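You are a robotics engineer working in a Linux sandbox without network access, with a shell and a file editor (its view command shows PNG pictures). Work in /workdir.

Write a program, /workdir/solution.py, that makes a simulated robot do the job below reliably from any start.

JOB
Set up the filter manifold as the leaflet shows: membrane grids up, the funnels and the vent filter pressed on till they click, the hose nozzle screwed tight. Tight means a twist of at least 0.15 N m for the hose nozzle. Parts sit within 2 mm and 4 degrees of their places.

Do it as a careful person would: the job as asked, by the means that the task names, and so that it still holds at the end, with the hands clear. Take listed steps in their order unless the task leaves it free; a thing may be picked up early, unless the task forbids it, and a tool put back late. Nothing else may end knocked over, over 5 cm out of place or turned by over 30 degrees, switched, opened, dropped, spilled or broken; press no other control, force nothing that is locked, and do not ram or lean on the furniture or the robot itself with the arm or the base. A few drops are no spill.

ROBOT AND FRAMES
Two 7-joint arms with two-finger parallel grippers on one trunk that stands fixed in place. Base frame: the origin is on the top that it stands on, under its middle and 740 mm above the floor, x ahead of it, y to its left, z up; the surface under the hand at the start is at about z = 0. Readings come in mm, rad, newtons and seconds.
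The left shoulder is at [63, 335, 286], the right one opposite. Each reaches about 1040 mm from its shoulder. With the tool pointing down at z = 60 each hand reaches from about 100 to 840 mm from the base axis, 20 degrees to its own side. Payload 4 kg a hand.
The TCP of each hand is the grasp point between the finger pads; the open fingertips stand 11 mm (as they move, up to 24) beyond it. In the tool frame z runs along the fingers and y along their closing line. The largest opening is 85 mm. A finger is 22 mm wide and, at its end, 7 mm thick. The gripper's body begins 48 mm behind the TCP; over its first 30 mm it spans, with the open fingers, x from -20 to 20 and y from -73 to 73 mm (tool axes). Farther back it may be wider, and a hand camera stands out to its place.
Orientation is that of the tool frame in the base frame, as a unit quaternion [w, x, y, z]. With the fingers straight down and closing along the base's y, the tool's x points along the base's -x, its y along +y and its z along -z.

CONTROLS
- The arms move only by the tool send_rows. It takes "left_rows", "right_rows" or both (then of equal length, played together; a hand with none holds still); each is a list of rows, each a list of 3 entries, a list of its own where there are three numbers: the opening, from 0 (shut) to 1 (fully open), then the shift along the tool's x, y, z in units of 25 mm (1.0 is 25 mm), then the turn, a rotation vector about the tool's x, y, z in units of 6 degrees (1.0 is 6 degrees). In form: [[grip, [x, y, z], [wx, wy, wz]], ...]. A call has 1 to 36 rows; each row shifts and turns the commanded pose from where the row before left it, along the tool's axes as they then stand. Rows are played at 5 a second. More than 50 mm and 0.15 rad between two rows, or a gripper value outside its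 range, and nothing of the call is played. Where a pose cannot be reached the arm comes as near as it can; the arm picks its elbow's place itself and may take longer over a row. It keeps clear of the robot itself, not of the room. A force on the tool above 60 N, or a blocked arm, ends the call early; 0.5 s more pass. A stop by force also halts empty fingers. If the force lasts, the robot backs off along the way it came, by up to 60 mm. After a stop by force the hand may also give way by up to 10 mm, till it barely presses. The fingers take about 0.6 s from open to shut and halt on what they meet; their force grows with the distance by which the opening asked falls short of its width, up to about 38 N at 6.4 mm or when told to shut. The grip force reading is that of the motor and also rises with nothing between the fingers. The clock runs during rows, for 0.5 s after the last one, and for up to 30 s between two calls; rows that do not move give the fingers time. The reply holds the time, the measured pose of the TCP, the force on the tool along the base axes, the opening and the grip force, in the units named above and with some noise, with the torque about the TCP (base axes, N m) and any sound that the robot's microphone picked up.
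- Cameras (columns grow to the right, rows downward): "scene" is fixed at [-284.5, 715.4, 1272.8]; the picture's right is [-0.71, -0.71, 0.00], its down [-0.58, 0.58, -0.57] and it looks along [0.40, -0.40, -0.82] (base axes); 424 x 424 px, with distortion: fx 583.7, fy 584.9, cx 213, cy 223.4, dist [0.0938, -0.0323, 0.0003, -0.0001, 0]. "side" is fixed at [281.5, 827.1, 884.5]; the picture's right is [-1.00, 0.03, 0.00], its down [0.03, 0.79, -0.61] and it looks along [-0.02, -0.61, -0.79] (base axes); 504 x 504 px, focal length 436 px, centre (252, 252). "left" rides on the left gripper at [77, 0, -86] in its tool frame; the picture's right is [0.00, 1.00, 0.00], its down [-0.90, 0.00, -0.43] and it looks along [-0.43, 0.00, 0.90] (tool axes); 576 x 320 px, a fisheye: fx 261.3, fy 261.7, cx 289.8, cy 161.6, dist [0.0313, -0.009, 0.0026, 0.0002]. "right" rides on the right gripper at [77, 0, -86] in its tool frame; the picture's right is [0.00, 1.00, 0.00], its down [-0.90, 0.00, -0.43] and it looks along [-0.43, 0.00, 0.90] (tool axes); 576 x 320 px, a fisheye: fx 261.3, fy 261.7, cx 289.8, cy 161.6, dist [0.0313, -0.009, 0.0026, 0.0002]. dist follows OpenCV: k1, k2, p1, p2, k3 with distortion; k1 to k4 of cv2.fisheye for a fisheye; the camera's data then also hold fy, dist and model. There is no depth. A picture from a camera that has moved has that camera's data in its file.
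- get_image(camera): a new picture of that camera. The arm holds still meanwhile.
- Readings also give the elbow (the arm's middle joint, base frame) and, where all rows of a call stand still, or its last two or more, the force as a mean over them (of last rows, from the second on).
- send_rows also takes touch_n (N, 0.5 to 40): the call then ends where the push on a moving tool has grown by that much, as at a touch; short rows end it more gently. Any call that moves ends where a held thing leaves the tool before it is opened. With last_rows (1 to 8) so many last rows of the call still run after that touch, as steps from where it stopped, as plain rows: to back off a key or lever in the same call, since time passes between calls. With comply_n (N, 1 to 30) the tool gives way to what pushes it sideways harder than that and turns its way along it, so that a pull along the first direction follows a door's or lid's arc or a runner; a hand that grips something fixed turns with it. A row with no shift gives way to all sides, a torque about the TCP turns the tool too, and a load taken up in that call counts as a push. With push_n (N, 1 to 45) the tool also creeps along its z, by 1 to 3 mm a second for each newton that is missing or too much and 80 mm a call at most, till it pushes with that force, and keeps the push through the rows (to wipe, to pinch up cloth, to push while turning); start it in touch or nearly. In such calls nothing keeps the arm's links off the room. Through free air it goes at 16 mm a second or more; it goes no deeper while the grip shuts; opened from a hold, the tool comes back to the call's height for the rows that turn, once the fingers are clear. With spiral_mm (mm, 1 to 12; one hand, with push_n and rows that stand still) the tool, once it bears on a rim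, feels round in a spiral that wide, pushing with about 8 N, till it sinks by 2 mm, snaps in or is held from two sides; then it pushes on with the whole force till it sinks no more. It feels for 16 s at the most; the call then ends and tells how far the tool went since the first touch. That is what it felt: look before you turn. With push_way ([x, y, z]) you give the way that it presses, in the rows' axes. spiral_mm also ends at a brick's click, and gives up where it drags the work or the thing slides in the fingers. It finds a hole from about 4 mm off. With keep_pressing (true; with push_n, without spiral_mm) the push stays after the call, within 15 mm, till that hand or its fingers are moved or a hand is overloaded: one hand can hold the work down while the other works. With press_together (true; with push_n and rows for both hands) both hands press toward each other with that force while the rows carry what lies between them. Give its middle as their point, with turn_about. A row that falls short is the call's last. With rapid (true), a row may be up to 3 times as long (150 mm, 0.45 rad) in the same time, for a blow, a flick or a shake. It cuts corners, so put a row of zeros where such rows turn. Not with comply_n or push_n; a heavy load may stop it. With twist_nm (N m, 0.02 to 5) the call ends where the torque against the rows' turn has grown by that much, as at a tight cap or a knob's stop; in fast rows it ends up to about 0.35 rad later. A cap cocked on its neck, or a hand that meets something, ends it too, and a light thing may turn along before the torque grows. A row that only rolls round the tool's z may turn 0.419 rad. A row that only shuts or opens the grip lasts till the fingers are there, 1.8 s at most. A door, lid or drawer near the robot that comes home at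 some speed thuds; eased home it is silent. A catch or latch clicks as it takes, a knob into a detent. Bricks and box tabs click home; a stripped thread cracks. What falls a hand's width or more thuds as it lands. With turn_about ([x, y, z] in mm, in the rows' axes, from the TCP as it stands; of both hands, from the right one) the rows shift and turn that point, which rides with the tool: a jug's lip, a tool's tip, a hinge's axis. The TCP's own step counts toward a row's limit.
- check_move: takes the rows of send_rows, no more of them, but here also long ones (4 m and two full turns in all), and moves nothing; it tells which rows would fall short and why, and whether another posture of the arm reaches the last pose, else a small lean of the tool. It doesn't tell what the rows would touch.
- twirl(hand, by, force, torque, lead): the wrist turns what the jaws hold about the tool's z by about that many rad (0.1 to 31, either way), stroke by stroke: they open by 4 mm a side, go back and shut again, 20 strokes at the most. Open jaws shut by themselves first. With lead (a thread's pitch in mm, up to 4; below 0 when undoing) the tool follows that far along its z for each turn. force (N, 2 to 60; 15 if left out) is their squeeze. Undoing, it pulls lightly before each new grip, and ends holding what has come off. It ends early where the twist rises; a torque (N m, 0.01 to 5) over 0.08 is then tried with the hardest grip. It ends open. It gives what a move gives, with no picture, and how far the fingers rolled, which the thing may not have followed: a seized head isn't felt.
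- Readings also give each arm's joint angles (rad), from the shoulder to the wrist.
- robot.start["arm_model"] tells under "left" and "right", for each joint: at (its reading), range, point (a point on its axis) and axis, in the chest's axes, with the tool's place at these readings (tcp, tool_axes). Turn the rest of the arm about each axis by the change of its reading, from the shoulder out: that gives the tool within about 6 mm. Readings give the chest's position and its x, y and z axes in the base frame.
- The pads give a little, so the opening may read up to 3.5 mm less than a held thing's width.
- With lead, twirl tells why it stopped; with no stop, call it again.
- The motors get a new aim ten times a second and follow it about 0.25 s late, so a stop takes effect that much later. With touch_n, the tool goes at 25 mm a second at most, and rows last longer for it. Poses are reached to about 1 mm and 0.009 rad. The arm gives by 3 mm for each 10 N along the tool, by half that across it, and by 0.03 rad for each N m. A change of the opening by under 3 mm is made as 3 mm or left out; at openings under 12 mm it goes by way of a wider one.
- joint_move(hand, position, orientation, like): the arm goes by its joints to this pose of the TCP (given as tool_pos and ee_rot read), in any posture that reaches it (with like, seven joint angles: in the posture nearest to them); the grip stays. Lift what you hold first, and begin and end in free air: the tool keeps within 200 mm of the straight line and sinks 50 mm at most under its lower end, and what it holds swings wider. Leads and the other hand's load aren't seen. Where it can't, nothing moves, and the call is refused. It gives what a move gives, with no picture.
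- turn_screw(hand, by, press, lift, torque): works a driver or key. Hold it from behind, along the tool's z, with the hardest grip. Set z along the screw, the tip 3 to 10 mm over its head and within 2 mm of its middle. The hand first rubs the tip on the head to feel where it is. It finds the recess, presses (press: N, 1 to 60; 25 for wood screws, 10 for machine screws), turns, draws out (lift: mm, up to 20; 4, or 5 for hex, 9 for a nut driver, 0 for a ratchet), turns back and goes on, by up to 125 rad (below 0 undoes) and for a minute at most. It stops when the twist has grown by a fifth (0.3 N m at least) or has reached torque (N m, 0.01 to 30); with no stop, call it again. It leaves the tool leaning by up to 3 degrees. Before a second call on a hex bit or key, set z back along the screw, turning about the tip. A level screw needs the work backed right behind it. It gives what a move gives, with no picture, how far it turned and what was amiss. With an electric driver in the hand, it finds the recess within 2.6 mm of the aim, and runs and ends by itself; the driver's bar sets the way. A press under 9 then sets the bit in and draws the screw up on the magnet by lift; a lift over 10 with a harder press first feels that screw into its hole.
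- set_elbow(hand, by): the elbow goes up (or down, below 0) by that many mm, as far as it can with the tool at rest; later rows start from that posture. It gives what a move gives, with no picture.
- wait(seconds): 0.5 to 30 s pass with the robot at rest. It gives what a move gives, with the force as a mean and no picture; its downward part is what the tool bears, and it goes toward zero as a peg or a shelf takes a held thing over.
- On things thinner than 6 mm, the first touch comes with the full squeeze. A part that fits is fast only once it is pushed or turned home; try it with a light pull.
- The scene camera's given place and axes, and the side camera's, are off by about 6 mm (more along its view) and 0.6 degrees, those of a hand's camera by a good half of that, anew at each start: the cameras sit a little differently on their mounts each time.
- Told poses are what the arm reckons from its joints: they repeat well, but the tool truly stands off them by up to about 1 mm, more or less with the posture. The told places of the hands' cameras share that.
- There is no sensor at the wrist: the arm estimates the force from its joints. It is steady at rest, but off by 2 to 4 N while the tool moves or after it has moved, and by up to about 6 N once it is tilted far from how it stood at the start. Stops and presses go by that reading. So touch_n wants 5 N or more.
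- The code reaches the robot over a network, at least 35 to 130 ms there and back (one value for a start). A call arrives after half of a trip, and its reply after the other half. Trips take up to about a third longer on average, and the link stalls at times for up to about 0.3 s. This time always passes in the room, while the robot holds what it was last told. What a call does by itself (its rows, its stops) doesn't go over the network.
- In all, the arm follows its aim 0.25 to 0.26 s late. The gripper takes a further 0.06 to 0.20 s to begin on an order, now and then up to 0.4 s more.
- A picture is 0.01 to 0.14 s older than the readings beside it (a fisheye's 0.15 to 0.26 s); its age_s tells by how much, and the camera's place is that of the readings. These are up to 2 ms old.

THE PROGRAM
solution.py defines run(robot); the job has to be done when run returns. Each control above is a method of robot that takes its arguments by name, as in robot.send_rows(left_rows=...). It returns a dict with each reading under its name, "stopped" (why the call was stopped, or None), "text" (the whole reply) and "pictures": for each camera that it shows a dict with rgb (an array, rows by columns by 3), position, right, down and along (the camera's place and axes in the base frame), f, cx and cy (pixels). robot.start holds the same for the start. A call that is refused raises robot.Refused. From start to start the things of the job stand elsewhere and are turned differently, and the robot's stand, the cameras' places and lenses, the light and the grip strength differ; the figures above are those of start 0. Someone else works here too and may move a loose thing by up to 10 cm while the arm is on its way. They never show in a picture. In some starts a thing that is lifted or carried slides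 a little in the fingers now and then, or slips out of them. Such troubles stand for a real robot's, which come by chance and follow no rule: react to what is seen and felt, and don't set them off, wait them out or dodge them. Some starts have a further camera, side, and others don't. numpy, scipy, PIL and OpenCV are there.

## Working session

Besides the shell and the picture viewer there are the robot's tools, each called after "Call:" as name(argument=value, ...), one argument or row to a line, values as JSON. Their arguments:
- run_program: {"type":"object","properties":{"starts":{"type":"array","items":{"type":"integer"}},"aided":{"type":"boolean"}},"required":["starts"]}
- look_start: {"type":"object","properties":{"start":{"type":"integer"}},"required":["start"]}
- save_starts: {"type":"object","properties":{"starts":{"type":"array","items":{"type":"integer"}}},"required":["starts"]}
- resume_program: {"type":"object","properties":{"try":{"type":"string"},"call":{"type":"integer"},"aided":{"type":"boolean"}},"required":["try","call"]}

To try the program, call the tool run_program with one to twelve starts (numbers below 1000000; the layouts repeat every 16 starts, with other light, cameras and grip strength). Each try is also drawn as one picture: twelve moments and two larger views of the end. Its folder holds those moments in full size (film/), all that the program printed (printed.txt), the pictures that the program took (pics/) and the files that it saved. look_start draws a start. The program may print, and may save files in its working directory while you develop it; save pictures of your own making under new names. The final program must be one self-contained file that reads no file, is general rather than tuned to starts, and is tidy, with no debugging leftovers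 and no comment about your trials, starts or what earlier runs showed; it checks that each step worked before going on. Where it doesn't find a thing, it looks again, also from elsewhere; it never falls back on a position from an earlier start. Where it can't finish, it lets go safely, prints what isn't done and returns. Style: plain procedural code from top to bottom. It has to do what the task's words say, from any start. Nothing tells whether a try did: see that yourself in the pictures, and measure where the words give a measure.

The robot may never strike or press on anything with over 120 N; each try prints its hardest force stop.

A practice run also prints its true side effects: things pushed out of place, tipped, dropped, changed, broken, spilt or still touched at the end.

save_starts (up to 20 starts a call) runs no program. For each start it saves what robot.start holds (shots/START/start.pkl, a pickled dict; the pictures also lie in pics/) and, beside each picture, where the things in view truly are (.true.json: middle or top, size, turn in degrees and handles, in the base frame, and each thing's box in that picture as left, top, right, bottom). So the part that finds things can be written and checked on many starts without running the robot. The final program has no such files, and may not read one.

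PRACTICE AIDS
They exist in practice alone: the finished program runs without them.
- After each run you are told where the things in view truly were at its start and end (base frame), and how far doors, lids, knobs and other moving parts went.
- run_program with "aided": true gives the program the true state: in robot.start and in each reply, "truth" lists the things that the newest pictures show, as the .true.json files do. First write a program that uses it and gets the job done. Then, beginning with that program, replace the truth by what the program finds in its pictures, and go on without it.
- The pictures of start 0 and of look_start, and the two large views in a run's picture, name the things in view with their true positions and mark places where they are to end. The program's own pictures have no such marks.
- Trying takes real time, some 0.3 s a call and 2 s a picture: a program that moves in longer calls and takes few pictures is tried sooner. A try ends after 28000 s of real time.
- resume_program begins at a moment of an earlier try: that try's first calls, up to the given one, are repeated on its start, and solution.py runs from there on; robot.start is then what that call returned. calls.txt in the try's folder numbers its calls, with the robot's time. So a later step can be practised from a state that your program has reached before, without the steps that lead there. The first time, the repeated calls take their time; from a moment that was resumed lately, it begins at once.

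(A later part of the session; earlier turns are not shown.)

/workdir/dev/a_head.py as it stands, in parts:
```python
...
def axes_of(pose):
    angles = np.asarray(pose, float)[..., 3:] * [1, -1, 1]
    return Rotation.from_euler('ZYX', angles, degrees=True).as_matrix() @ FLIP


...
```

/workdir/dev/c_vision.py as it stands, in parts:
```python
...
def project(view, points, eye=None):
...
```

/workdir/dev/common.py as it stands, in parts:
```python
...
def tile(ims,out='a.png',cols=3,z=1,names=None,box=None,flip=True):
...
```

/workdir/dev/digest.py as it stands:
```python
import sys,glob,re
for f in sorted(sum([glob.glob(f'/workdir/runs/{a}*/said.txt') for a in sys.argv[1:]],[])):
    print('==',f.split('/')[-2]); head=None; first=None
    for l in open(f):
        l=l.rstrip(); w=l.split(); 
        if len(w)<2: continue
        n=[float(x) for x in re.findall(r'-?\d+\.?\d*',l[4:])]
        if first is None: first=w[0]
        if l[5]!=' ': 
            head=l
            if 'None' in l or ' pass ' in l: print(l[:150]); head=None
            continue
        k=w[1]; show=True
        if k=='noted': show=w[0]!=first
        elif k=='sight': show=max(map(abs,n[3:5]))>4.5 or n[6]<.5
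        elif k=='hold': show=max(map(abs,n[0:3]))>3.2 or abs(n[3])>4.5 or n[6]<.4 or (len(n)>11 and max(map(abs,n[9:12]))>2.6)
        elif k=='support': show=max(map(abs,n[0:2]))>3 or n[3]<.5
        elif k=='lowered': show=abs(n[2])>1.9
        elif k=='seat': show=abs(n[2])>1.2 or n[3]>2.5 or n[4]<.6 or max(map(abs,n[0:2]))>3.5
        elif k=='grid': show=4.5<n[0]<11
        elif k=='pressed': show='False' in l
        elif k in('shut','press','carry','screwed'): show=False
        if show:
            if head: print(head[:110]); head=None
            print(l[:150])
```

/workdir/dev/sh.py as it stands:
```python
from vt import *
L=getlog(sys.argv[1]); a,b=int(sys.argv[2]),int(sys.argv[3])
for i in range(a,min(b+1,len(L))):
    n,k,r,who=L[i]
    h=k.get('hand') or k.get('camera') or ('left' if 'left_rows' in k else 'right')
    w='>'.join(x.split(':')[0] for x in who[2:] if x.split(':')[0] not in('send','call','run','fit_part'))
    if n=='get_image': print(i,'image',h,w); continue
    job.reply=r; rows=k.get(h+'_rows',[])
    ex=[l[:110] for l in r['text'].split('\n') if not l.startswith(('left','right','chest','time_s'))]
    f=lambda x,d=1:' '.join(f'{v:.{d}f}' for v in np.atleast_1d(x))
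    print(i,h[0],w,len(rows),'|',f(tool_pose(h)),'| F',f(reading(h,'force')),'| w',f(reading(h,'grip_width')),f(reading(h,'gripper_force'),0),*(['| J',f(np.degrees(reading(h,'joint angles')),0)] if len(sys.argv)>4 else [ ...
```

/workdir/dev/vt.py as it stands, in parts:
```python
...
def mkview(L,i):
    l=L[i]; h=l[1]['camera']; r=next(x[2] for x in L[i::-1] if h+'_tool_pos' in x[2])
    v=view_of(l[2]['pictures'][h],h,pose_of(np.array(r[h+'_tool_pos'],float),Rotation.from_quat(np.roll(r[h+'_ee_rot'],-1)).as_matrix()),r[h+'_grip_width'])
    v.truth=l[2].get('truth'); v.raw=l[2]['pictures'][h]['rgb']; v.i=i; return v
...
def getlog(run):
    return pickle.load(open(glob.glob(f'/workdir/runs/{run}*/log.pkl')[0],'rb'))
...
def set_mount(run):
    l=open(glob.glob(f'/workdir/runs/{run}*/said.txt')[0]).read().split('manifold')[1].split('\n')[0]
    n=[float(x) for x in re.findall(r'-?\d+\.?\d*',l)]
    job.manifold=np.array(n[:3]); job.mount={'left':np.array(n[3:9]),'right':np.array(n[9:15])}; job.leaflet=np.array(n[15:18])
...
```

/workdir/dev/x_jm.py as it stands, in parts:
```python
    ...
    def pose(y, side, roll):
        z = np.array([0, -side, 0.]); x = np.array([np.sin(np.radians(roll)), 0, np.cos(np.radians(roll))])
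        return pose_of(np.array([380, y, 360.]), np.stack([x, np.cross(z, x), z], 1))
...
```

```bash
cd /workdir/dev && python3 digest.py 016_start44
```

```text
== 016_start44
 241 vent filter 165 direct right 8.0 [217.4 295.6 44.7 75.0 8.0 0.00] 1.5 t 434.5
 255   swing refused [215.1 274.2 380.4 74.9 8.1 0.33]
 388 filter base 100 direct left 0.00 [318.0 238.0 53.9 0.00 -0.00 0.00] 0.24 t 707.6
 401   lowered [0.29 0.31 24.1 -0.04 -0.09 -0.13] [2.4 -0.60 0.50] True False
 402   spiral [2.0 2.5 -1.9 1.7 0.49 0.24] [-1.7 -3.6 9.5] False
 406 membrane -100 direct right -8.0 [419.7 -533.0 46.9 -75.0 -8.0 0.00] 1.1 t 760.5
 429   seat [-0.44 0.00 0.92] 2.8 0.88 err [-0.50 -0.70 0.90] tilt 3 0
 429 membrane 0 direct right 0.00 [380.0 -482.0 45.6 0.00 -0.00 0.00] 0.39 t 805.5
 449   seat [0.18 0.20 2.1] 3.4 0.79 err [-0.70 -0.60 2.1] tilt 3 0
 455   examine membrane [230.0 -199.6 134.0] [229.5 -199.3 132.4] [0.09 0.01 1.00] 0.90 err [-1.2 -0.30 1.4] tilt 5 0
 455 membrane 0 direct right 0.00 [460.0 -588.0 45.6 0.00 -0.00 0.00] 0.40 t 846.1
 474   lowered [-0.42 0.03 3.2 -0.13 0.05 0.09] [-0.60 -1.0 1.9] True False
 485   lowered [-0.04 -0.01 3.3 0.06 0.12 -0.27] [0.00 0.10 -0.60] True False
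 497   lowered [0.07 -0.29 3.2 0.35 -0.19 0.03] [0.90 1.2 0.80] True False
 500   PUT DOWN [420.0 -534.0 22.0] True 0.00
 515   examine membrane [420.0 -534.0 42.0] [420.0 -534.2 22.1] [0.02 -0.01 1.00] 0.97 err [0.00 -0.30 0.10] tilt 1 0
 521   examine filter base [229.5 -198.1 127.0] [232.3 -201.3 88.5] [-0.05 0.06 1.00] 0.73 err [1.0 -0.90 0.40] tilt 5 0
 521 filter base 0 direct left 0.00 [229.7 -198.4 137.2 -108.3 2.3 4.0] 0.40 t 958.2
 543   lowered [0.43 0.00 28.9 -0.09 0.18 0.01] [0.30 0.20 1.5] True False
 544   spiral [-0.87 -1.8 9.3 -0.35 -0.44 1.2] [1.7 -1.8 1.1] False
 548   hold [-3.8 0.36 2.2] [1.6 -0.91 0.04] 0.65 0.70 48.0 err [-1.0 1.5 -0.60] tilt 2 4
 553   lowered [0.14 -0.39 25.9 -0.14 0.02 -0.39] [-0.10 -0.20 1.6] True False
 554   spiral [0.14 1.1 -0.79 0.23 0.64 1.3] [-2.2 0.20 0.90] False
 557   seat [2.8 -2.7 1.4] 5.6 0.80 err [-0.20 -0.40 1.3] tilt 6 0
 563   examine filter base [229.2 -198.5 127.0] [229.9 -202.3 88.6] [-0.01 0.11 0.99] 0.72 err [-1.4 -0.70 0.40] tilt 6 0
 563 filter base 0 direct left 0.00 [229.2 -196.8 137.1 -98.0 6.2 1.7] 0.34 t 1047.7
 577   hold [-4.0 0.20 0.01] [5.1 0.61 0.24] 0.56 0.68 47.2 err [-0.60 0.00 -0.00] tilt 5 6
 589 membrane 0 direct right 0.00 [420.4 -534.6 45.8 -40.8 -1.3 0.00] 0.40 t 1095.1
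 610   lowered [0.71 0.54 3.4 -0.28 -0.07 0.03] [0.30 0.50 2.2] True False
 622   lowered [0.29 0.23 3.5 0.16 0.21 -0.04] [-0.20 0.80 1.8] True False
 629   lowered [0.25 0.46 3.2 -0.20 0.01 0.10] [1.4 0.00 1.4] True False
 632   PUT DOWN [420.0 -534.0 22.0] True 0.00
 643   examine membrane [420.0 -534.0 42.0] [419.2 -533.4 21.9] [0.04 -0.10 0.99] 0.97 err [-0.70 -0.70 -0.10] tilt 6 0
 649   examine filter base [229.2 -198.4 127.0] [234.8 -201.7 88.5] [-0.12 0.07 0.99] 0.72 err [1.9 -1.2 0.30] tilt 8 0
 649 filter base 0 direct left 0.00 [228.8 -198.5 136.9 -133.3 -2.1 7.7] 0.35 t 1207.2
 669   lowered [0.12 -0.08 27.9 -0.23 0.28 0.06] [0.60 0.30 2.0] True False
 670   spiral [5.3 0.82 17.1 -0.08 0.57 1.1] [0.40 -2.4 -1.5] False
 674   hold [4.7 1.6 -1.2] [-5.7 -1.1 0.34] 0.62 0.66 48.4 err [-0.60 -0.00 0.80] tilt 6 8
 678   lowered [0.11 -0.75 26.9 0.14 -0.06 0.21] [1.2 0.50 0.30] True False
 679   spiral [-0.39 0.15 1.5 0.39 -0.10 2.3] [1.4 -0.50 -0.20] False
 682 membrane 0 direct right 0.00 [420.1 -535.7 45.4 -68.8 -6.2 0.00] 0.44 t 1291.6
 699   hold [-1.8 -0.14 4.8] [5.7 0.44 0.30] 0.52 0.63 39.2 err [1.1 -3.3 -6.2] tilt 6 7
 710   seat [0.25 1.6 4.8] 1.6 0.93 err [0.50 -1.0 -1.2] tilt 2 0
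 716   examine membrane [230.3 -199.6 134.0] [229.9 -197.5 137.0] [-0.00 0.06 1.00] 0.89 err [-0.10 -0.30 -0.10] tilt 3 0
 725   likely 7 [480.0 -130.0 25.0] 0.16 err [0.30 -0.60 3.0] tilt 0 0
 731   examine membrane [480.0 -130.0 25.0] [474.7 -112.4 24.0] [-1.00 -0.07 0.00] 0.37 err [241.7 86.4 -110.0] tilt 90 0
 737   examine membrane [229.7 -198.5 134.0] [230.0 -197.6 137.2] [0.01 0.05 1.00] 0.90 err [0.00 -0.50 0.20] tilt 3 0
 755   likely 62 [396.0 120.0 25.0] 0.43 [224.0 284.0 25.0] 0.42 [218.0 296.0 3.0] 0.41 [306.0 240.0 25.0] 0.41 err [0.30 -0.60 3.0] tilt 0 0
 761   examine membrane [396.0 120.0 25.0] [405.6 113.2 24.1] [0.59 -0.79 -0.14] 0.40 err [177.3 309.8 -110.3] tilt 98 0
 767   examine membrane [224.0 284.0 25.0] [243.0 286.2 19.0] [-0.82 0.28 0.51] 0.45 err [10.6 484.0 -119.4] tilt 60 0
 773   examine membrane [218.0 296.0 3.0] [222.9 289.9 20.5] [0.11 -0.55 0.83] 0.39 err [-6.8 485.3 -117.0] tilt 34 0
 779   examine membrane [306.0 240.0 25.0] [310.0 250.0 1.1] [0.15 -0.27 0.95] 0.39 err [80.5 446.2 -136.0] tilt 18 0
 785   examine membrane [234.9 -298.4 137.0] [234.8 -299.9 130.8] [0.02 0.01 1.00] 0.90 err [-1.2 0.10 -0.20] tilt 1 0
 791   examine membrane [224.5 -98.6 134.0] [226.6 -101.1 130.8] [-0.01 0.05 1.00] 0.73 err [-3.4 96.0 -6.2] tilt 3 0
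 791 membrane 0 direct right 0.00 [231.7 -199.2 155.9 19.3 -5.2 1.4] 0.40 t 1517.7
 803   hold [3.2 -0.01 -11.6] [20.5 -0.03 3.8] 0.64 0.68 40.0 err [-0.50 1.7 8.4] tilt 21 5
 806   hold [-1.7 0.24 9.4] [-24.2 -0.38 -3.7] 0.48 0.70 40.0 err [0.80 -1.2 -1.0] tilt 25 26
 812   lowered [0.26 0.34 4.0 -0.29 -0.30 0.37] [0.10 -0.70 0.60] True False
 821   lowered [0.25 0.37 4.0 0.05 0.04 0.05] [-0.90 0.70 2.2] True False
 830   lowered [0.30 0.42 4.1 0.05 0.16 -0.07] [0.20 -1.3 1.2] True False
 833   PUT DOWN [420.0 -534.0 22.0] True 0.00
 843   examine membrane [420.0 -534.0 42.0] [422.6 -534.1 23.0] [0.01 -0.01 1.00] 0.97 err [-0.40 -0.10 1.0] tilt 1 0
 849   examine filter base [229.1 -198.7 127.0] [233.1 -202.9 88.2] [-0.10 0.12 0.99] 0.72 err [0.90 -2.2 -0.10] tilt 9 0
 849 filter base 0 direct left 0.00 [228.4 -197.2 136.4 -140.5 -0.00 8.8] 0.33 t 1622.7
 865   lowered [-0.05 -0.75 30.1 -0.01 -0.08 -0.12] [-0.70 0.10 1.8] True False
 866   spiral [1.7 -2.6 16.9 -0.01 0.29 0.38] [-0.40 -0.50 0.30] False
 870   hold [0.07 0.21 -0.02] [-0.52 -0.15 0.02] 0.68 0.63 48.4 err [-1.2 -2.1 2.7] tilt 1 7
 875   lowered [0.23 -1.0 29.8 -0.13 0.03 -0.04] [0.40 -0.20 1.1] True False
 876   spiral [0.83 -3.3 15.7 0.02 0.49 0.79] [-1.1 -2.2 -0.60] False
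 887   lowered [-0.19 -0.60 29.8 -0.00 0.06 -0.04] [-0.70 0.10 1.1] True False
 888   spiral [1.9 -2.0 13.8 0.12 0.90 1.3] [-0.20 -0.90 0.30] False
 891   PUT DOWN [394.0 132.0 5.0] True 0.00
 898   lowered [1.3 -0.04 2.4 -0.27 -0.11 0.23] [-1.1 1.1 2.3] True False
 906   examine filter base [394.0 132.0 25.0] [396.1 125.1 5.6] [-0.06 0.15 0.99] 0.64 err [-0.30 -1.4 0.30] tilt 9 0
 912   examine bung [229.5 -198.7 100.5] [229.5 -197.5 85.2] [-0.00 -0.01 1.00] 0.88 err [-1.6 0.40 -0.80] tilt 0 0
 912 filter base 0 direct left 0.00 [393.2 132.5 53.8 -83.8 9.1 2.5] 0.31 t 1762.1
 927   hold [-19.1 0.99 8.8] [14.9 -0.18 2.0] 0.53 0.64 48.0 err [9.2 5.2 -10.0] tilt 15 10
 930   hold [11.9 0.74 -7.4] [-4.4 0.14 -1.0] 0.68 0.72 48.0 err [-0.60 1.2 -2.3] tilt 5 5
 939   seat [-2.1 -0.12 0.15] 3.0 0.87 err [-1.8 0.90 0.10] tilt 3 0
 945   examine filter base [229.1 -197.9 127.0] [235.0 -201.3 88.4] [-0.15 0.08 0.98] 0.72 err [1.5 -0.40 0.10] tilt 10 0
 945 filter base 0 direct left 0.00 [227.6 -197.2 136.6 -119.2 -0.00 10.0] 0.32 t 1822.6
 961   lowered [0.37 -0.19 28.2 0.25 0.11 0.15] [0.30 -0.20 2.6] True False
 962   spiral [2.1 -3.6 16.9 0.26 0.43 0.90] [0.80 0.50 2.0] False
 970   lowered [-0.29 -0.19 27.9 -0.35 0.05 -0.22] [0.30 -0.80 1.5] True False
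 971   spiral [2.6 -2.6 18.3 -0.46 -0.93 -0.32] [-0.30 -0.40 -0.40] False
 979   lowered [-0.74 -0.17 28.9 -0.11 0.27 -0.05] [1.1 -0.10 2.3] True False
 980   spiral [2.7 0.83 23.9 0.94 0.17 1.4] [-0.20 0.30 -0.60] False
 983   PUT DOWN [394.0 132.0 5.0] True 0.00
 985   lowered [-0.88 0.50 7.8 0.07 -0.17 -0.06] [-1.3 0.20 -1.4] True False
 993   examine filter base [394.0 132.0 25.0] [394.2 130.6 4.7] [-0.00 -0.00 1.00] 0.65 err [-0.80 0.50 -0.30] tilt 0 0
 999   examine bung [229.5 -198.7 100.5] [229.8 -198.8 84.9] [0.02 0.01 1.00] 0.88 err [-1.9 0.40 -1.1] tilt 1 0
 999 filter base 0 direct left 0.00 [394.2 130.4 53.5 -105.7 -0.25 -0.00] 0.33 t 1948.4
1016   lowered [0.22 -0.03 25.5 0.11 -0.16 0.29] [0.30 1.1 0.80] True False
1017   spiral [-0.08 0.77 -0.44 -0.46 -0.40 -0.33] [-0.60 0.10 0.50] False
1020 membrane 0 direct right 0.00 [422.7 -534.4 46.6 -61.9 -0.81 0.00] 0.35 t 1991.5
1039   hold [3.2 0.09 -11.4] [21.5 0.08 4.2] 0.65 0.68 39.6 err [-0.40 3.8 11.6] tilt 22 1
1042   hold [13.4 -1.1 16.0] [10.5 0.04 5.6] 0.32 0.51 39.6 err [-14.2 12.3 3.1] tilt 12 23
1045   hold [1.9 0.02 26.3] [14.2 0.03 13.6] 0.28 0.74 39.6 err [4.0 -6.1 27.2] tilt 19 0
1047   PUT DOWN [460.0 -588.0 22.0] True 2.5
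1050   lowered [-0.75 -1.1 -6.4 -0.17 0.15 0.25] [-0.20 -1.0 -0.50] False False
1059   examine membrane [460.0 -588.0 42.0] [442.0 -607.5 34.7] [0.96 0.22 0.19] 0.18 err [9.9 10.2 27.3] tilt 79 15
1065   examine filter base [230.2 -198.6 127.0] [235.7 -202.4 88.6] [-0.11 0.09 0.99] 0.72 err [1.1 -1.4 0.40] tilt 8 0
1065 filter base 0 direct left 0.00 [230.1 -198.2 137.0 -127.7 -0.00 8.2] 0.34 t 2084.2
1089   lowered [0.16 -0.66 29.1 0.03 -0.51 0.21] [-0.70 -0.50 2.0] True False
1090   spiral [2.2 -3.3 17.2 -0.08 -0.35 -0.07] [-0.70 -0.70 1.1] False
1094   hold [-3.9 0.64 5.4] [1.1 -1.1 0.05] 0.61 0.62 48.4 err [1.7 2.8 -3.4] tilt 2 7
1100   lowered [-0.03 -0.24 23.9 -0.17 -0.14 -0.23] [-0.10 -0.20 2.2] True False
1101   spiral [4.2 3.1 11.5 0.15 0.08 0.04] [-1.3 -1.7 2.3] False
1105   hold [2.8 0.82 -4.3] [-1.1 -1.2 0.03] 0.59 0.62 48.4 err [0.40 0.40 -0.10] tilt 2 6
1113   lowered [-0.30 0.18 28.0 0.34 -0.05 0.22] [0.40 -0.90 2.4] True False
1114   spiral [4.8 2.7 13.8 -0.10 0.69 -0.08] [0.20 -0.60 1.4] False
1117   PUT DOWN [394.0 132.0 5.0] True 0.00
1121   lowered [0.25 -0.58 19.7 0.13 0.19 -0.02] [-1.2 1.2 -0.70] True False
1129   examine filter base [394.0 132.0 25.0] [397.3 128.4 5.4] [-0.06 0.06 1.00] 0.61 err [-0.20 -0.20 0.30] tilt 5 0
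1135   examine bung [229.5 -198.7 100.5] [228.5 -197.6 84.7] [0.03 0.00 1.00] 0.88 err [-2.1 1.4 -1.3] tilt 2 0
1135 filter base 0 direct left 0.00 [394.1 131.4 54.1 -103.6 2.6 4.4] 0.31 t 2233.4
1152   lowered [0.46 -0.73 27.7 0.34 -0.12 0.12] [0.90 -0.90 1.1] True False
1153   spiral [2.7 1.5 1.1 -0.13 -0.30 -0.52] [1.7 -1.4 0.60] False
1156   seat [4.1 0.80 0.33] 6.0 0.78 err [0.10 0.60 0.20] tilt 6 0
1162   examine filter base [229.4 -197.7 127.0] [231.2 -205.0 89.0] [-0.04 0.19 0.98] 0.73 err [-0.60 -2.7 0.50] tilt 11 0
```

```bash
cd /workdir/dev && grep -n "def lower_onto" -A45 old/f_job.py | head -120; grep -h "lowered\|spiral" ../runs/014*/said.txt | awk '{ if ($2=="spiral" || $5+0>2) print }' | cut -c1-120 | head -40
```

```text
267:def lower_onto(hand, goal):
268-    """Lowers the held part till it bears on something; gives its height over the goal."""
269-    job.rest_force = reading(hand, 'force')
270-    stopped = move(hand, shifted(goal, -6 * UP), 2, touch_n=7)
271-    say('  lowered', -gap_to(hand, goal), reading(hand, 'force') - job.rest_force, bool(stopped), job.clicked)  #D
272-    return -gap_to(hand, goal)[2]
273-
274-
275-def insert(hand, kind, goal):
276-    """Lowers the part into its support, feeling round if it lands on the rim; says whether it is in."""
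277-    part = PARTS[kind]
278-    height, allowed = lower_onto(hand, goal), min((part.entry - part.bears) * 0.6, 6)
279-    if height > allowed and kind != 'membrane' and holds(hand, kind):
280-        down = -axes_of(tool_pose(hand))[2]
281-        send(hand, still_rows(hand, 3), push_n=9, spiral_mm=4, push_way=down.tolist())
282-        height = -gap_to(hand, goal)[2]
283-        say('  spiral', -gap_to(hand, goal), reading(hand, 'force') - job.rest_force, job.clicked, [l[:150] for l in job.reply['text'].split('\n') if not l.startswith(('left', 'right', 'chest', 'time_s', 'truth'))])  #D
284-    return height < allowed
285-
286-
287-def ease_off(hand):
288-    if push_of(hand) > 3:
289-        nudge(hand, 0.3 * (push_of(hand) - 2) * UP)
290-
291-
292-def put_down(plan, foot, axis):
293-    """Sets the held part down loose."""
294-    hand, kind, grip = plan.hand, plan.part.kind, grip_for(plan.hold)
295-    cost, spin = best_spin(hand, kind, grip, foot, axis, HOVER, [])
296-    goal = poses_for(grip, foot, axis, spin if np.isfinite(cost) else plan.spin)
297-    say('  PUT DOWN', foot, axis, cost)  #D
298-    if not travel(hand, shifted(goal, HOVER * UP)):
299-        settle(hand, shifted(goal, 25 * UP))
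300-    if holds(hand, kind):
301-        lower_onto(hand, goal)
302-        ease_off(hand)
303-        job.things.append(Record(kind=kind, foot=foot, axis=axis, port=None))
304-    job.lost_at = tool_pose(hand)[:3]
305-    let_go(hand, kind)
306-
307-
308-def push_of(hand):
309-    return (reading(hand, 'force') - job.rest_force)[2]
310-
311-
312-def press_home(hand):
 105   lowered [0.16 -1.3 11.7 -0.02 0.05 0.14] [-0.60 -0.30 2.0] True False
 106   spiral [0.36 3.7 -3.1 -0.37 -0.22 -1.1] [-0.40 -0.20 1.7] True [the left tool went since the first touch: [0.3, 4
 278   lowered [0.21 0.74 2.3 0.34 0.24 -0.18] [1.0 -0.40 2.2] True False
 362   lowered [0.64 0.62 5.4 0.08 0.36 -0.03] [1.9 0.50 -0.30] True False
 363   spiral [0.14 0.02 0.70 0.41 0.25 0.53] [-0.30 2.2 8.0] False [the right tool went since the first touch: [0.1, -0
 351   lowered [0.15 -0.21 9.7 -0.08 0.05 -0.30] [-0.20 0.00 -0.10] True False
 352   spiral [-0.35 0.39 0.14 0.29 0.04 1.4] [1.6 0.70 0.90] False [the left tool went since the first touch: [-0.6, 0.
 390   lowered [0.52 -0.12 28.1 0.05 0.01 -0.22] [-1.0 -2.1 1.0] True False
 391   spiral [-1.6 -1.1 0.46 -0.12 0.52 -1.6] [-0.60 -3.3 0.60] False [the left tool went since the first touch: [-2.0,
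 437   lowered [-0.52 0.03 2.4 0.23 0.19 0.16] [0.20 0.10 0.80] True False
 444   lowered [0.37 0.46 2.5 0.23 -0.16 0.11] [-0.20 -0.90 0.00] True False
 451   lowered [0.26 0.81 2.2 -0.34 0.20 -0.02] [0.10 0.60 0.50] True False
 463   lowered [-0.21 0.45 2.2 -0.22 0.23 0.26] [-1.0 -1.8 1.6] True False
 585   lowered [0.71 0.65 4.5 0.03 0.09 0.03] [0.80 -0.10 1.1] True False
 384   lowered [-0.39 -0.48 27.2 0.29 0.07 -0.04] [0.90 0.30 -1.0] True False
 385   spiral [-2.4 -0.38 1.0 1.5 -0.04 0.01] [-2.8 -1.7 11.0] False [the left tool went since the first touch: [-2.1, -
 468   lowered [-0.37 0.29 4.8 0.04 0.41 -0.29] [-1.4 -0.10 -0.50] True False
 531   lowered [0.37 0.74 3.9 -0.22 -0.12 0.17] [-0.70 0.90 0.70] True False
 330   lowered [0.02 0.65 5.5 0.22 0.23 0.00] [0.80 -0.20 2.3] True False
 331   spiral [-2.4 1.9 0.76 0.62 0.41 -0.43] [1.1 -2.3 0.20] False [the right tool went since the first touch: [-2.2, 1
 322   lowered [-0.65 -0.02 12.7 -0.39 -0.13 0.16] [-0.90 1.7 0.30] True False
 323   spiral [-3.3 0.98 -4.9 0.32 -1.9 0.63] [-0.90 1.7 1.5] False [the left tool went since the first touch: [-3.0, 1.
 500   lowered [0.28 -0.89 5.1 -0.10 0.08 0.05] [1.1 -1.5 -2.5] True False
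 411   lowered [0.55 -0.07 2.1 0.00 -0.35 0.10] [-0.90 -0.20 0.40] True False
 443   lowered [0.40 0.57 2.2 0.11 -0.02 -0.02] [-1.3 1.1 -0.80] True False
 467   lowered [0.46 0.12 7.0 -0.19 -0.19 0.39] [0.10 -1.1 -0.20] True False
 479   lowered [-0.57 -0.25 8.0 -0.12 -0.11 -0.10] [-1.3 -2.6 -4.5] True False
 262   lowered [-0.16 0.79 10.2 -0.05 -0.22 0.09] [-3.1 -0.60 2.2] True False
 263   spiral [-0.66 1.3 -2.6 -0.19 -0.32 -0.92] [-1.5 0.60 2.1] True [the left tool went since the first touch: [-0.2, 
 423   lowered [-0.04 -0.09 24.6 0.11 -0.02 -0.16] [-0.20 -0.40 1.4] True False
 424   spiral [-1.5 1.3 -1.5 1.6 0.67 -0.27] [6.2 -0.70 7.0] False [the left tool went since the first touch: [-0.8, 1.4
 511   lowered [0.20 -0.37 3.2 -0.11 0.14 0.24] [1.3 -1.4 -0.60] True False
```

```bash
cd /workdir/dev && python3 sh.py 016_start43 346 359; python3 sh.py 016_start43 412 427; python3 sh.py 016_start43 248 260
```

```text
346 l set_up>insert>line_up>move 3 | 225.0 -102.6 191.4 -134.8 0.6 0.4 | F 0.9 0.1 1.1 | w 48.1 42
347 l set_up>insert>line_up>settle>move 4 | 225.9 -101.6 170.5 -134.9 0.9 1.0 | F 0.1 -1.0 1.4 | w 48.1 43
348 l set_up>insert>line_up>settle>move 2 | 224.3 -102.1 170.4 -135.4 0.4 0.7 | F 0.5 0.1 0.6 | w 48.1 43
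349 l set_up>insert>line_up>settle>move 2 | 225.2 -101.4 170.3 -135.0 0.7 0.3 | F -1.0 -2.6 0.0 | w 48.1 43
350 l set_up>insert>line_up>settle>move 2 | 225.2 -101.4 170.3 -135.0 0.7 0.3 | F -0.9 -2.7 0.2 | w 48.1 42
351 l set_up>insert>line_up>settle>move 2 | 224.7 -102.3 170.4 -135.0 0.5 0.8 | F 0.1 -1.5 -0.4 | w 48.1 42
352 l set_up>insert>line_up>settle>move 2 | 224.7 -102.3 170.4 -135.0 0.5 0.8 | F 0.1 -1.6 -0.3 | w 48.1 43
353 l set_up>insert>lower_onto>move 21 | 226.0 -101.5 161.9 -134.8 0.9 0.9 | F -0.1 -2.4 2.0 | w 48.1 42 stopped in row 7 (left hand): the force on the tool changed by as much as was asked; the commanded pose now li
354 l set_up>insert 3 | 225.0 -98.6 137.2 -132.6 1.8 2.9 | F 2.9 -14.2 5.1 | w 48.1 42 the left tool went since the first touch: [-1.0, 2.9, 0.5]
355 l set_up>ease_off>nudge>move 2 | 225.1 -98.5 137.2 -132.7 1.8 2.9 | F 2.9 -14.0 4.8 | w 48.1 43
356 l set_up>let_go>set_opening 2 | 225.1 -98.9 137.2 -132.7 1.8 3.0 | F -1.3 -1.1 0.8 | w 59.2 0
357 l set_up>let_go>nudge>move 7 | 223.4 -91.1 187.6 -132.7 0.9 1.4 | F -1.2 -1.5 -0.5 | w 59.2 0
358 image left set_up>check_seat>look
359 l set_up>check_seat>review_seat>examine>close_view>travel 21 | 225.6 -103.1 239.5 0.2 0.1 -0.0 | F -0.2 -0.3 1.2 | w 85.1 0
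412 l set_up>insert>line_up>carry>travel 19 | 243.8 120.2 211.1 -119.9 -4.0 0.2 | F -0.5 -0.1 -0.6 | w 47.7 42
413 l set_up>insert>line_up>carry>travel>move 2 | 245.0 120.0 209.4 -119.8 -3.8 0.2 | F -0.5 -1.4 2.2 | w 47.7 42
414 image left set_up>insert>line_up>look
415 l set_up>insert>line_up>move 3 | 231.0 96.4 192.7 -120.3 -3.2 -0.5 | F -0.1 -1.2 0.6 | w 47.7 42
416 l set_up>insert>line_up>settle>move 4 | 232.3 95.4 171.8 -120.2 -3.3 -0.7 | F 0.1 -1.0 0.9 | w 47.7 42
417 l set_up>insert>line_up>settle>move 2 | 232.4 95.4 171.9 -120.2 -3.3 -0.7 | F 0.1 -1.0 0.8 | w 47.7 43
418 l set_up>insert>line_up>settle>move 2 | 231.8 96.5 171.5 -119.7 -3.3 -0.7 | F 0.6 -1.6 -0.1 | w 47.7 43
419 l set_up>insert>line_up>settle>move 2 | 231.7 95.4 171.1 -120.2 -3.3 -0.7 | F 0.1 -0.4 -0.5 | w 47.7 43
420 l set_up>insert>line_up>settle>move 2 | 231.7 95.5 171.2 -120.2 -3.3 -0.7 | F 0.4 -0.4 -0.4 | w 47.7 43
421 l set_up>insert>line_up>settle>move 2 | 232.1 96.1 171.0 -119.9 -3.0 -0.6 | F 1.1 -0.9 0.4 | w 47.7 42
422 l set_up>insert>lower_onto>move 20 | 232.7 96.2 165.2 -119.9 -3.0 -0.6 | F -0.2 -1.0 1.9 | w 47.7 43 stopped in row 6 (left hand): the force on the tool changed by as much as was asked; the commanded pose now li
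423 l set_up>insert 3 | 232.8 96.9 138.6 -119.9 -3.5 -0.6 | F 0.0 -2.0 3.0 | w 47.7 43 the left tool went since the first touch: [0.1, 1.2, -26.4] stopped in row 3 (left hand): it sank and bears again, or is held from two sides; the commanded pose is now th
424 l set_up>let_go>set_opening 2 | 232.9 96.8 138.5 -119.9 -3.5 -0.6 | F -0.2 -1.8 2.0 | w 59.2 0
425 l set_up>let_go>nudge>move 7 | 232.9 97.1 193.5 -119.9 -3.5 -0.6 | F -0.1 -1.7 -0.4 | w 59.2 0
426 image left set_up>check_seat>look
427 l set_up>pick_up>travel>park>travel 30 | 171.1 619.3 330.4 69.8 -0.0 0.2 | F 0.3 -1.5 1.0 | w 59.2 0
248 l set_up>insert>line_up>move 2 | 231.6 157.2 143.4 -104.8 -23.3 0.4 | F 1.5 -0.7 1.6 | w 35.1 42
249 l set_up>insert>line_up>settle>move 4 | 232.6 156.1 121.4 -104.8 -23.3 0.4 | F 0.2 -0.7 1.8 | w 38.1 43
250 l set_up>insert>line_up>settle>move 2 | 232.5 156.1 121.5 -104.6 -23.3 1.0 | F 0.1 -0.9 1.5 | w 38.1 43
251 l set_up>insert>line_up>settle>move 2 | 233.0 157.1 121.6 -104.6 -23.3 1.0 | F 0.2 -1.6 2.8 | w 38.1 43
252 l set_up>insert>line_up>settle>move 2 | 231.8 157.2 121.4 -104.8 -23.3 0.4 | F 0.8 -1.9 2.6 | w 38.1 43
253 l set_up>insert>line_up>settle>move 2 | 231.8 157.2 121.4 -104.8 -23.3 0.4 | F 0.7 -1.7 2.8 | w 38.1 43
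254 l set_up>insert>line_up>settle>move 2 | 232.6 156.0 121.4 -104.8 -23.3 0.4 | F 0.4 -1.5 1.7 | w 38.1 43
255 l set_up>insert>lower_onto>move 12 | 232.9 157.5 116.4 -104.7 -23.4 0.9 | F 1.5 0.8 1.2 | w 38.1 43 stopped in row 6 (left hand): the force on the tool changed by as much as was asked; the commanded pose now li
256 l set_up>insert 3 | 233.0 158.0 103.7 -104.5 -23.8 1.2 | F 2.5 -0.9 2.3 | w 38.1 42 the left tool went since the first touch: [0.4, 0.7, -12.6] heard: snap stopped in row 3 (left hand): it sank and bears again, or is held from two sides; the commanded pose is now th
257 l set_up>let_go>set_opening 2 | 233.0 158.0 103.6 -104.5 -23.8 1.2 | F 2.0 -1.9 0.9 | w 49.2 0
258 l set_up>let_go>nudge>move 7 | 233.7 157.7 158.6 -104.5 -23.8 1.2 | F 0.3 -0.6 -0.7 | w 49.2 0
259 image left set_up>check_seat>look
260 l set_up>pick_up>travel>park>travel 29 | 169.2 620.5 329.1 70.5 -0.2 -0.0 | F 0.8 -1.9 -0.2 | w 49.2 0
```

```bash
cd /workdir/dev && grep -n "'membrane': Record(width" old/a_head.py; for f in ../runs/01[2346]*/said.txt; do awk -v F=$(basename $(dirname $f)) '/^ *[0-9]+ membrane/{m=1;h=$0} /^ *[0-9]+ (funnel|filter|bung|hose|vent)/{m=0} m&&/ lowered/{l=$3" "$4" "$5} m&&/ seat /{print F, l, $0}' $f; done | cut -c1-130
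```

```text
67:    'membrane': Record(width=40, band=(0, 6), low=2, stands=22, entry=134, bears=131, seat=131, lean=8, clear=0.7),
013_start32 [0.03 0.21 0.99  464   seat [-1.1 -1.1 0.82] 0.19 0.73 err [-0.90 -0.00 0.80] tilt 0 0
013_start32 [-0.33 -0.19 0.93  490   seat [-2.2 -0.90 0.39] 0.14 0.71 err [-0.80 0.00 0.40] tilt 0 0
013_start41 [-0.25 0.31 0.69  452   seat [0.25 -0.41 0.55] 2.2 0.91 err [0.30 -0.80 0.50] tilt 2 0
013_start41 [0.66 0.11 0.27  473   seat [1.1 -0.12 0.88] 0.63 0.68 err [-0.90 0.20 0.90] tilt 1 0
013_start41 [-0.34 -0.28 0.53  500   seat [1.4 -1.2 0.15] 1.4 0.86 err [-0.00 0.20 0.20] tilt 1 0
014_start33 [0.61 -0.02 1.0  256   seat [-2.1 0.34 0.70] 2.1 0.78 err [-0.10 -1.2 0.70] tilt 2 0
014_start33 [0.08 0.17 0.75  307   seat [-0.38 0.39 -0.54] 0.18 0.83 err [-0.20 -0.80 -0.50] tilt 0 0
014_start34 [-0.01 0.73 1.1  417   seat [-3.0 0.66 0.65] 1.7 0.78 err [-1.1 -0.30 0.60] tilt 2 0
014_start34 [0.23 -0.23 0.69  490   seat [-2.5 -0.21 -0.43] 0.89 0.90 err [-1.0 0.00 -0.40] tilt 1 0
014_start34 [-0.28 0.23 0.84  511   seat [-3.4 0.68 0.52] 1.3 0.70 err [-1.9 -0.10 0.50] tilt 1 0
014_start35 [0.67 -0.05 1.7  411   seat [-1.2 0.17 0.13] 1.1 0.84 err [-0.90 0.60 0.10] tilt 1 0
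014_start35 [0.32 0.50 0.47  429   seat [-1.2 0.35 -0.54] 0.44 0.86 err [-0.20 -0.40 -0.50] tilt 0 0
014_start35 [-0.12 0.13 1.2  450   seat [-1.7 -0.64 1.0] 2.3 0.76 err [-0.00 -0.10 1.0] tilt 2 0
014_start36 [-0.08 0.48 0.61  258   seat [-0.80 -0.51 0.71] 1.8 0.71 err [-0.60 -1.0 0.70] tilt 2 0
014_start36 [0.43 0.33 1.6  279   seat [-0.04 -0.68 0.83] 0.83 0.70 err [-0.60 -0.20 0.80] tilt 1 0
014_start37 [0.04 0.26 1.7  413   seat [-0.68 0.18 0.58] 0.19 0.76 err [-1.6 -0.20 0.60] tilt 0 0
014_start37 [0.57 -0.00 0.76  439   seat [1.1 0.48 -0.67] 0.51 0.93 err [0.80 0.30 -0.70] tilt 1 0
014_start37 [-0.05 0.54 0.58  455   seat [0.98 -0.49 0.66] 0.14 0.72 err [-0.50 -1.1 0.70] tilt 0 0
014_start38 [0.22 -0.03 0.32  480   seat [-1.1 0.03 0.55] 0.74 0.72 err [-1.2 -0.20 0.60] tilt 1 0
014_start38 [-0.30 0.20 0.83  503   seat [0.36 0.56 -0.28] 0.70 0.85 err [-0.10 -0.20 -0.30] tilt 1 0
014_start38 [0.26 0.44 0.36  520   seat [-0.57 0.42 -0.31] 1.1 0.93 err [-0.40 0.30 -0.30] tilt 1 0
014_start39 [0.16 1.1 1.8  425   seat [-2.4 1.8 0.74] 0.87 0.69 err [-2.6 0.10 0.70] tilt 1 0
014_start39 [0.07 0.14 0.39  450   seat [-2.6 2.7 1.1] 1.8 0.76 err [-1.8 -0.20 1.1] tilt 2 0
014_start40 [0.65 -0.31 1.3  451   seat [-0.71 0.80 0.75] 0.19 0.80 err [-0.80 -0.10 0.70] tilt 0 0
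014_start40 [0.09 0.45 0.39  494   seat [1.9 1.1 -0.21] 0.95 0.85 err [0.50 0.70 -0.20] tilt 1 0
016_start42 [-0.08 0.39 -0.98  416   seat [-0.51 -0.18 2.1] 0.52 0.66 err [-0.80 0.00 2.1] tilt 1 0
016_start42 [0.08 -0.19 -2.2  450   seat [0.03 0.46 -2.2] 0.39 1.00 err [-0.80 -1.4 -2.2] tilt 0 0
016_start42 [0.24 0.07 -1.0  790   seat [-0.62 -0.02 1.1] 2.1 0.85 err [0.10 0.30 1.0] tilt 2 0
016_start42 [-0.76 0.63 -0.20  812   seat [-0.47 -0.09 1.6] 3.3 0.80 err [-0.50 0.00 1.6] tilt 3 0
016_start42 [-0.13 -0.43 -3.4  854   seat [-0.28 0.28 -2.8] 0.27 0.99 err [-0.30 -0.60 -2.8] tilt 0 0
016_start42 [-0.28 0.11 -2.7  887   seat [-0.10 -0.50 1.1] 2.3 0.73 err [-2.0 -1.0 1.1] tilt 2 0
016_start42 [0.19 -0.85 -1.6 1189   seat [-1.4 -0.70 1.2] 0.33 0.77 err [-2.2 -0.60 1.2] tilt 0 0
016_start43 [-0.16 -0.06 -0.20  454   seat [-0.84 -0.35 1.1] 1.4 0.72 err [-0.90 0.40 1.1] tilt 1 0
016_start43 [0.06 -0.05 -0.79  475   seat [-0.19 0.17 2.2] 3.8 0.78 err [-1.0 0.60 2.2] tilt 4 0
016_start43 [-0.37 -0.44 -2.8  509   seat [-0.06 1.1 -2.5] 1.0 1.00 err [0.10 -0.60 -2.5] tilt 1 0
016_start43 [-0.25 0.18 0.00  587   seat [-0.51 0.13 2.2] 0.15 0.77 err [-1.0 -0.10 2.2] tilt 0 0
016_start44 [-0.65 -0.20 -0.38  429   seat [-0.44 0.00 0.92] 2.8 0.88 err [-0.50 -0.70 0.90] tilt 3 0
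016_start44 [0.30 -0.13 -0.25  449   seat [0.18 0.20 2.1] 3.4 0.79 err [-0.70 -0.60 2.1] tilt 3 0
016_start44 [0.85 0.16 0.65  710   seat [0.25 1.6 4.8] 1.6 0.93 err [0.50 -1.0 -1.2] tilt 2 0
016_start45 [0.06 0.26 -0.23  531   seat [-1.2 -0.07 0.32] 3.3 0.77 err [-0.40 1.1 0.30] tilt 3 0
016_start45 [0.62 -0.41 -3.4  561   seat [-0.44 0.02 2.6] 2.1 0.88 err [0.40 -0.10 2.6] tilt 2 0
016_start45 [0.58 -0.05 -1.1  604   seat [-0.21 -0.41 0.02] 2.4 0.88 err [0.70 -0.70 0.00] tilt 2 0
016_start45 [-1.3 0.16 -0.71  624   seat [-0.67 -0.93 0.13] 2.4 0.80 err [0.30 -0.30 0.10] tilt 2 0
016_start45 [0.04 -0.35 -0.63  643   seat [-0.09 -1.1 0.02] 2.6 0.83 err [0.60 -1.0 0.00] tilt 3 0
```

```bash
cd /workdir/dev && cat > t19.py <<'EOF'
from vt import *
ims=[];names=[]
for run,idx in (('016_start44',[428,448,451,454,787,790]),('016_start43',[474,477,480,399,558,561])):
    L=getlog(run); set_mount(run)
    G=[i for i,l in enumerate(L) if l[0]=='get_image']
    for i in idx:
        i=min(G,key=lambda g:abs(g-i)); v=mkview(L,i)
        tool=v.pose[:3]+60*axes_of(v.pose)[:,2]
        T=[t for t in v.truth if t['name'] in('membrane disc','filter base')]
        t=min(T,key=lambda t:np.linalg.norm((np.array(t['centre'])-tool)[:2]))
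        c=np.array(t['centre'],float); 
        if c[2]>100: c[2]=134
        p=np.rint(project(v,c)).astype(int); im=np.pad(v.raw,((60,60),(60,60),(0,0)))[p[1]:p[1]+120,p[0]:p[0]+120]
        ims.append(im); names.append(f'{run[-2:]}:{i}')
tile(ims,cols=4,z=3,names=names)
EOF
python3 t19.py
```

```text
(no output)
```

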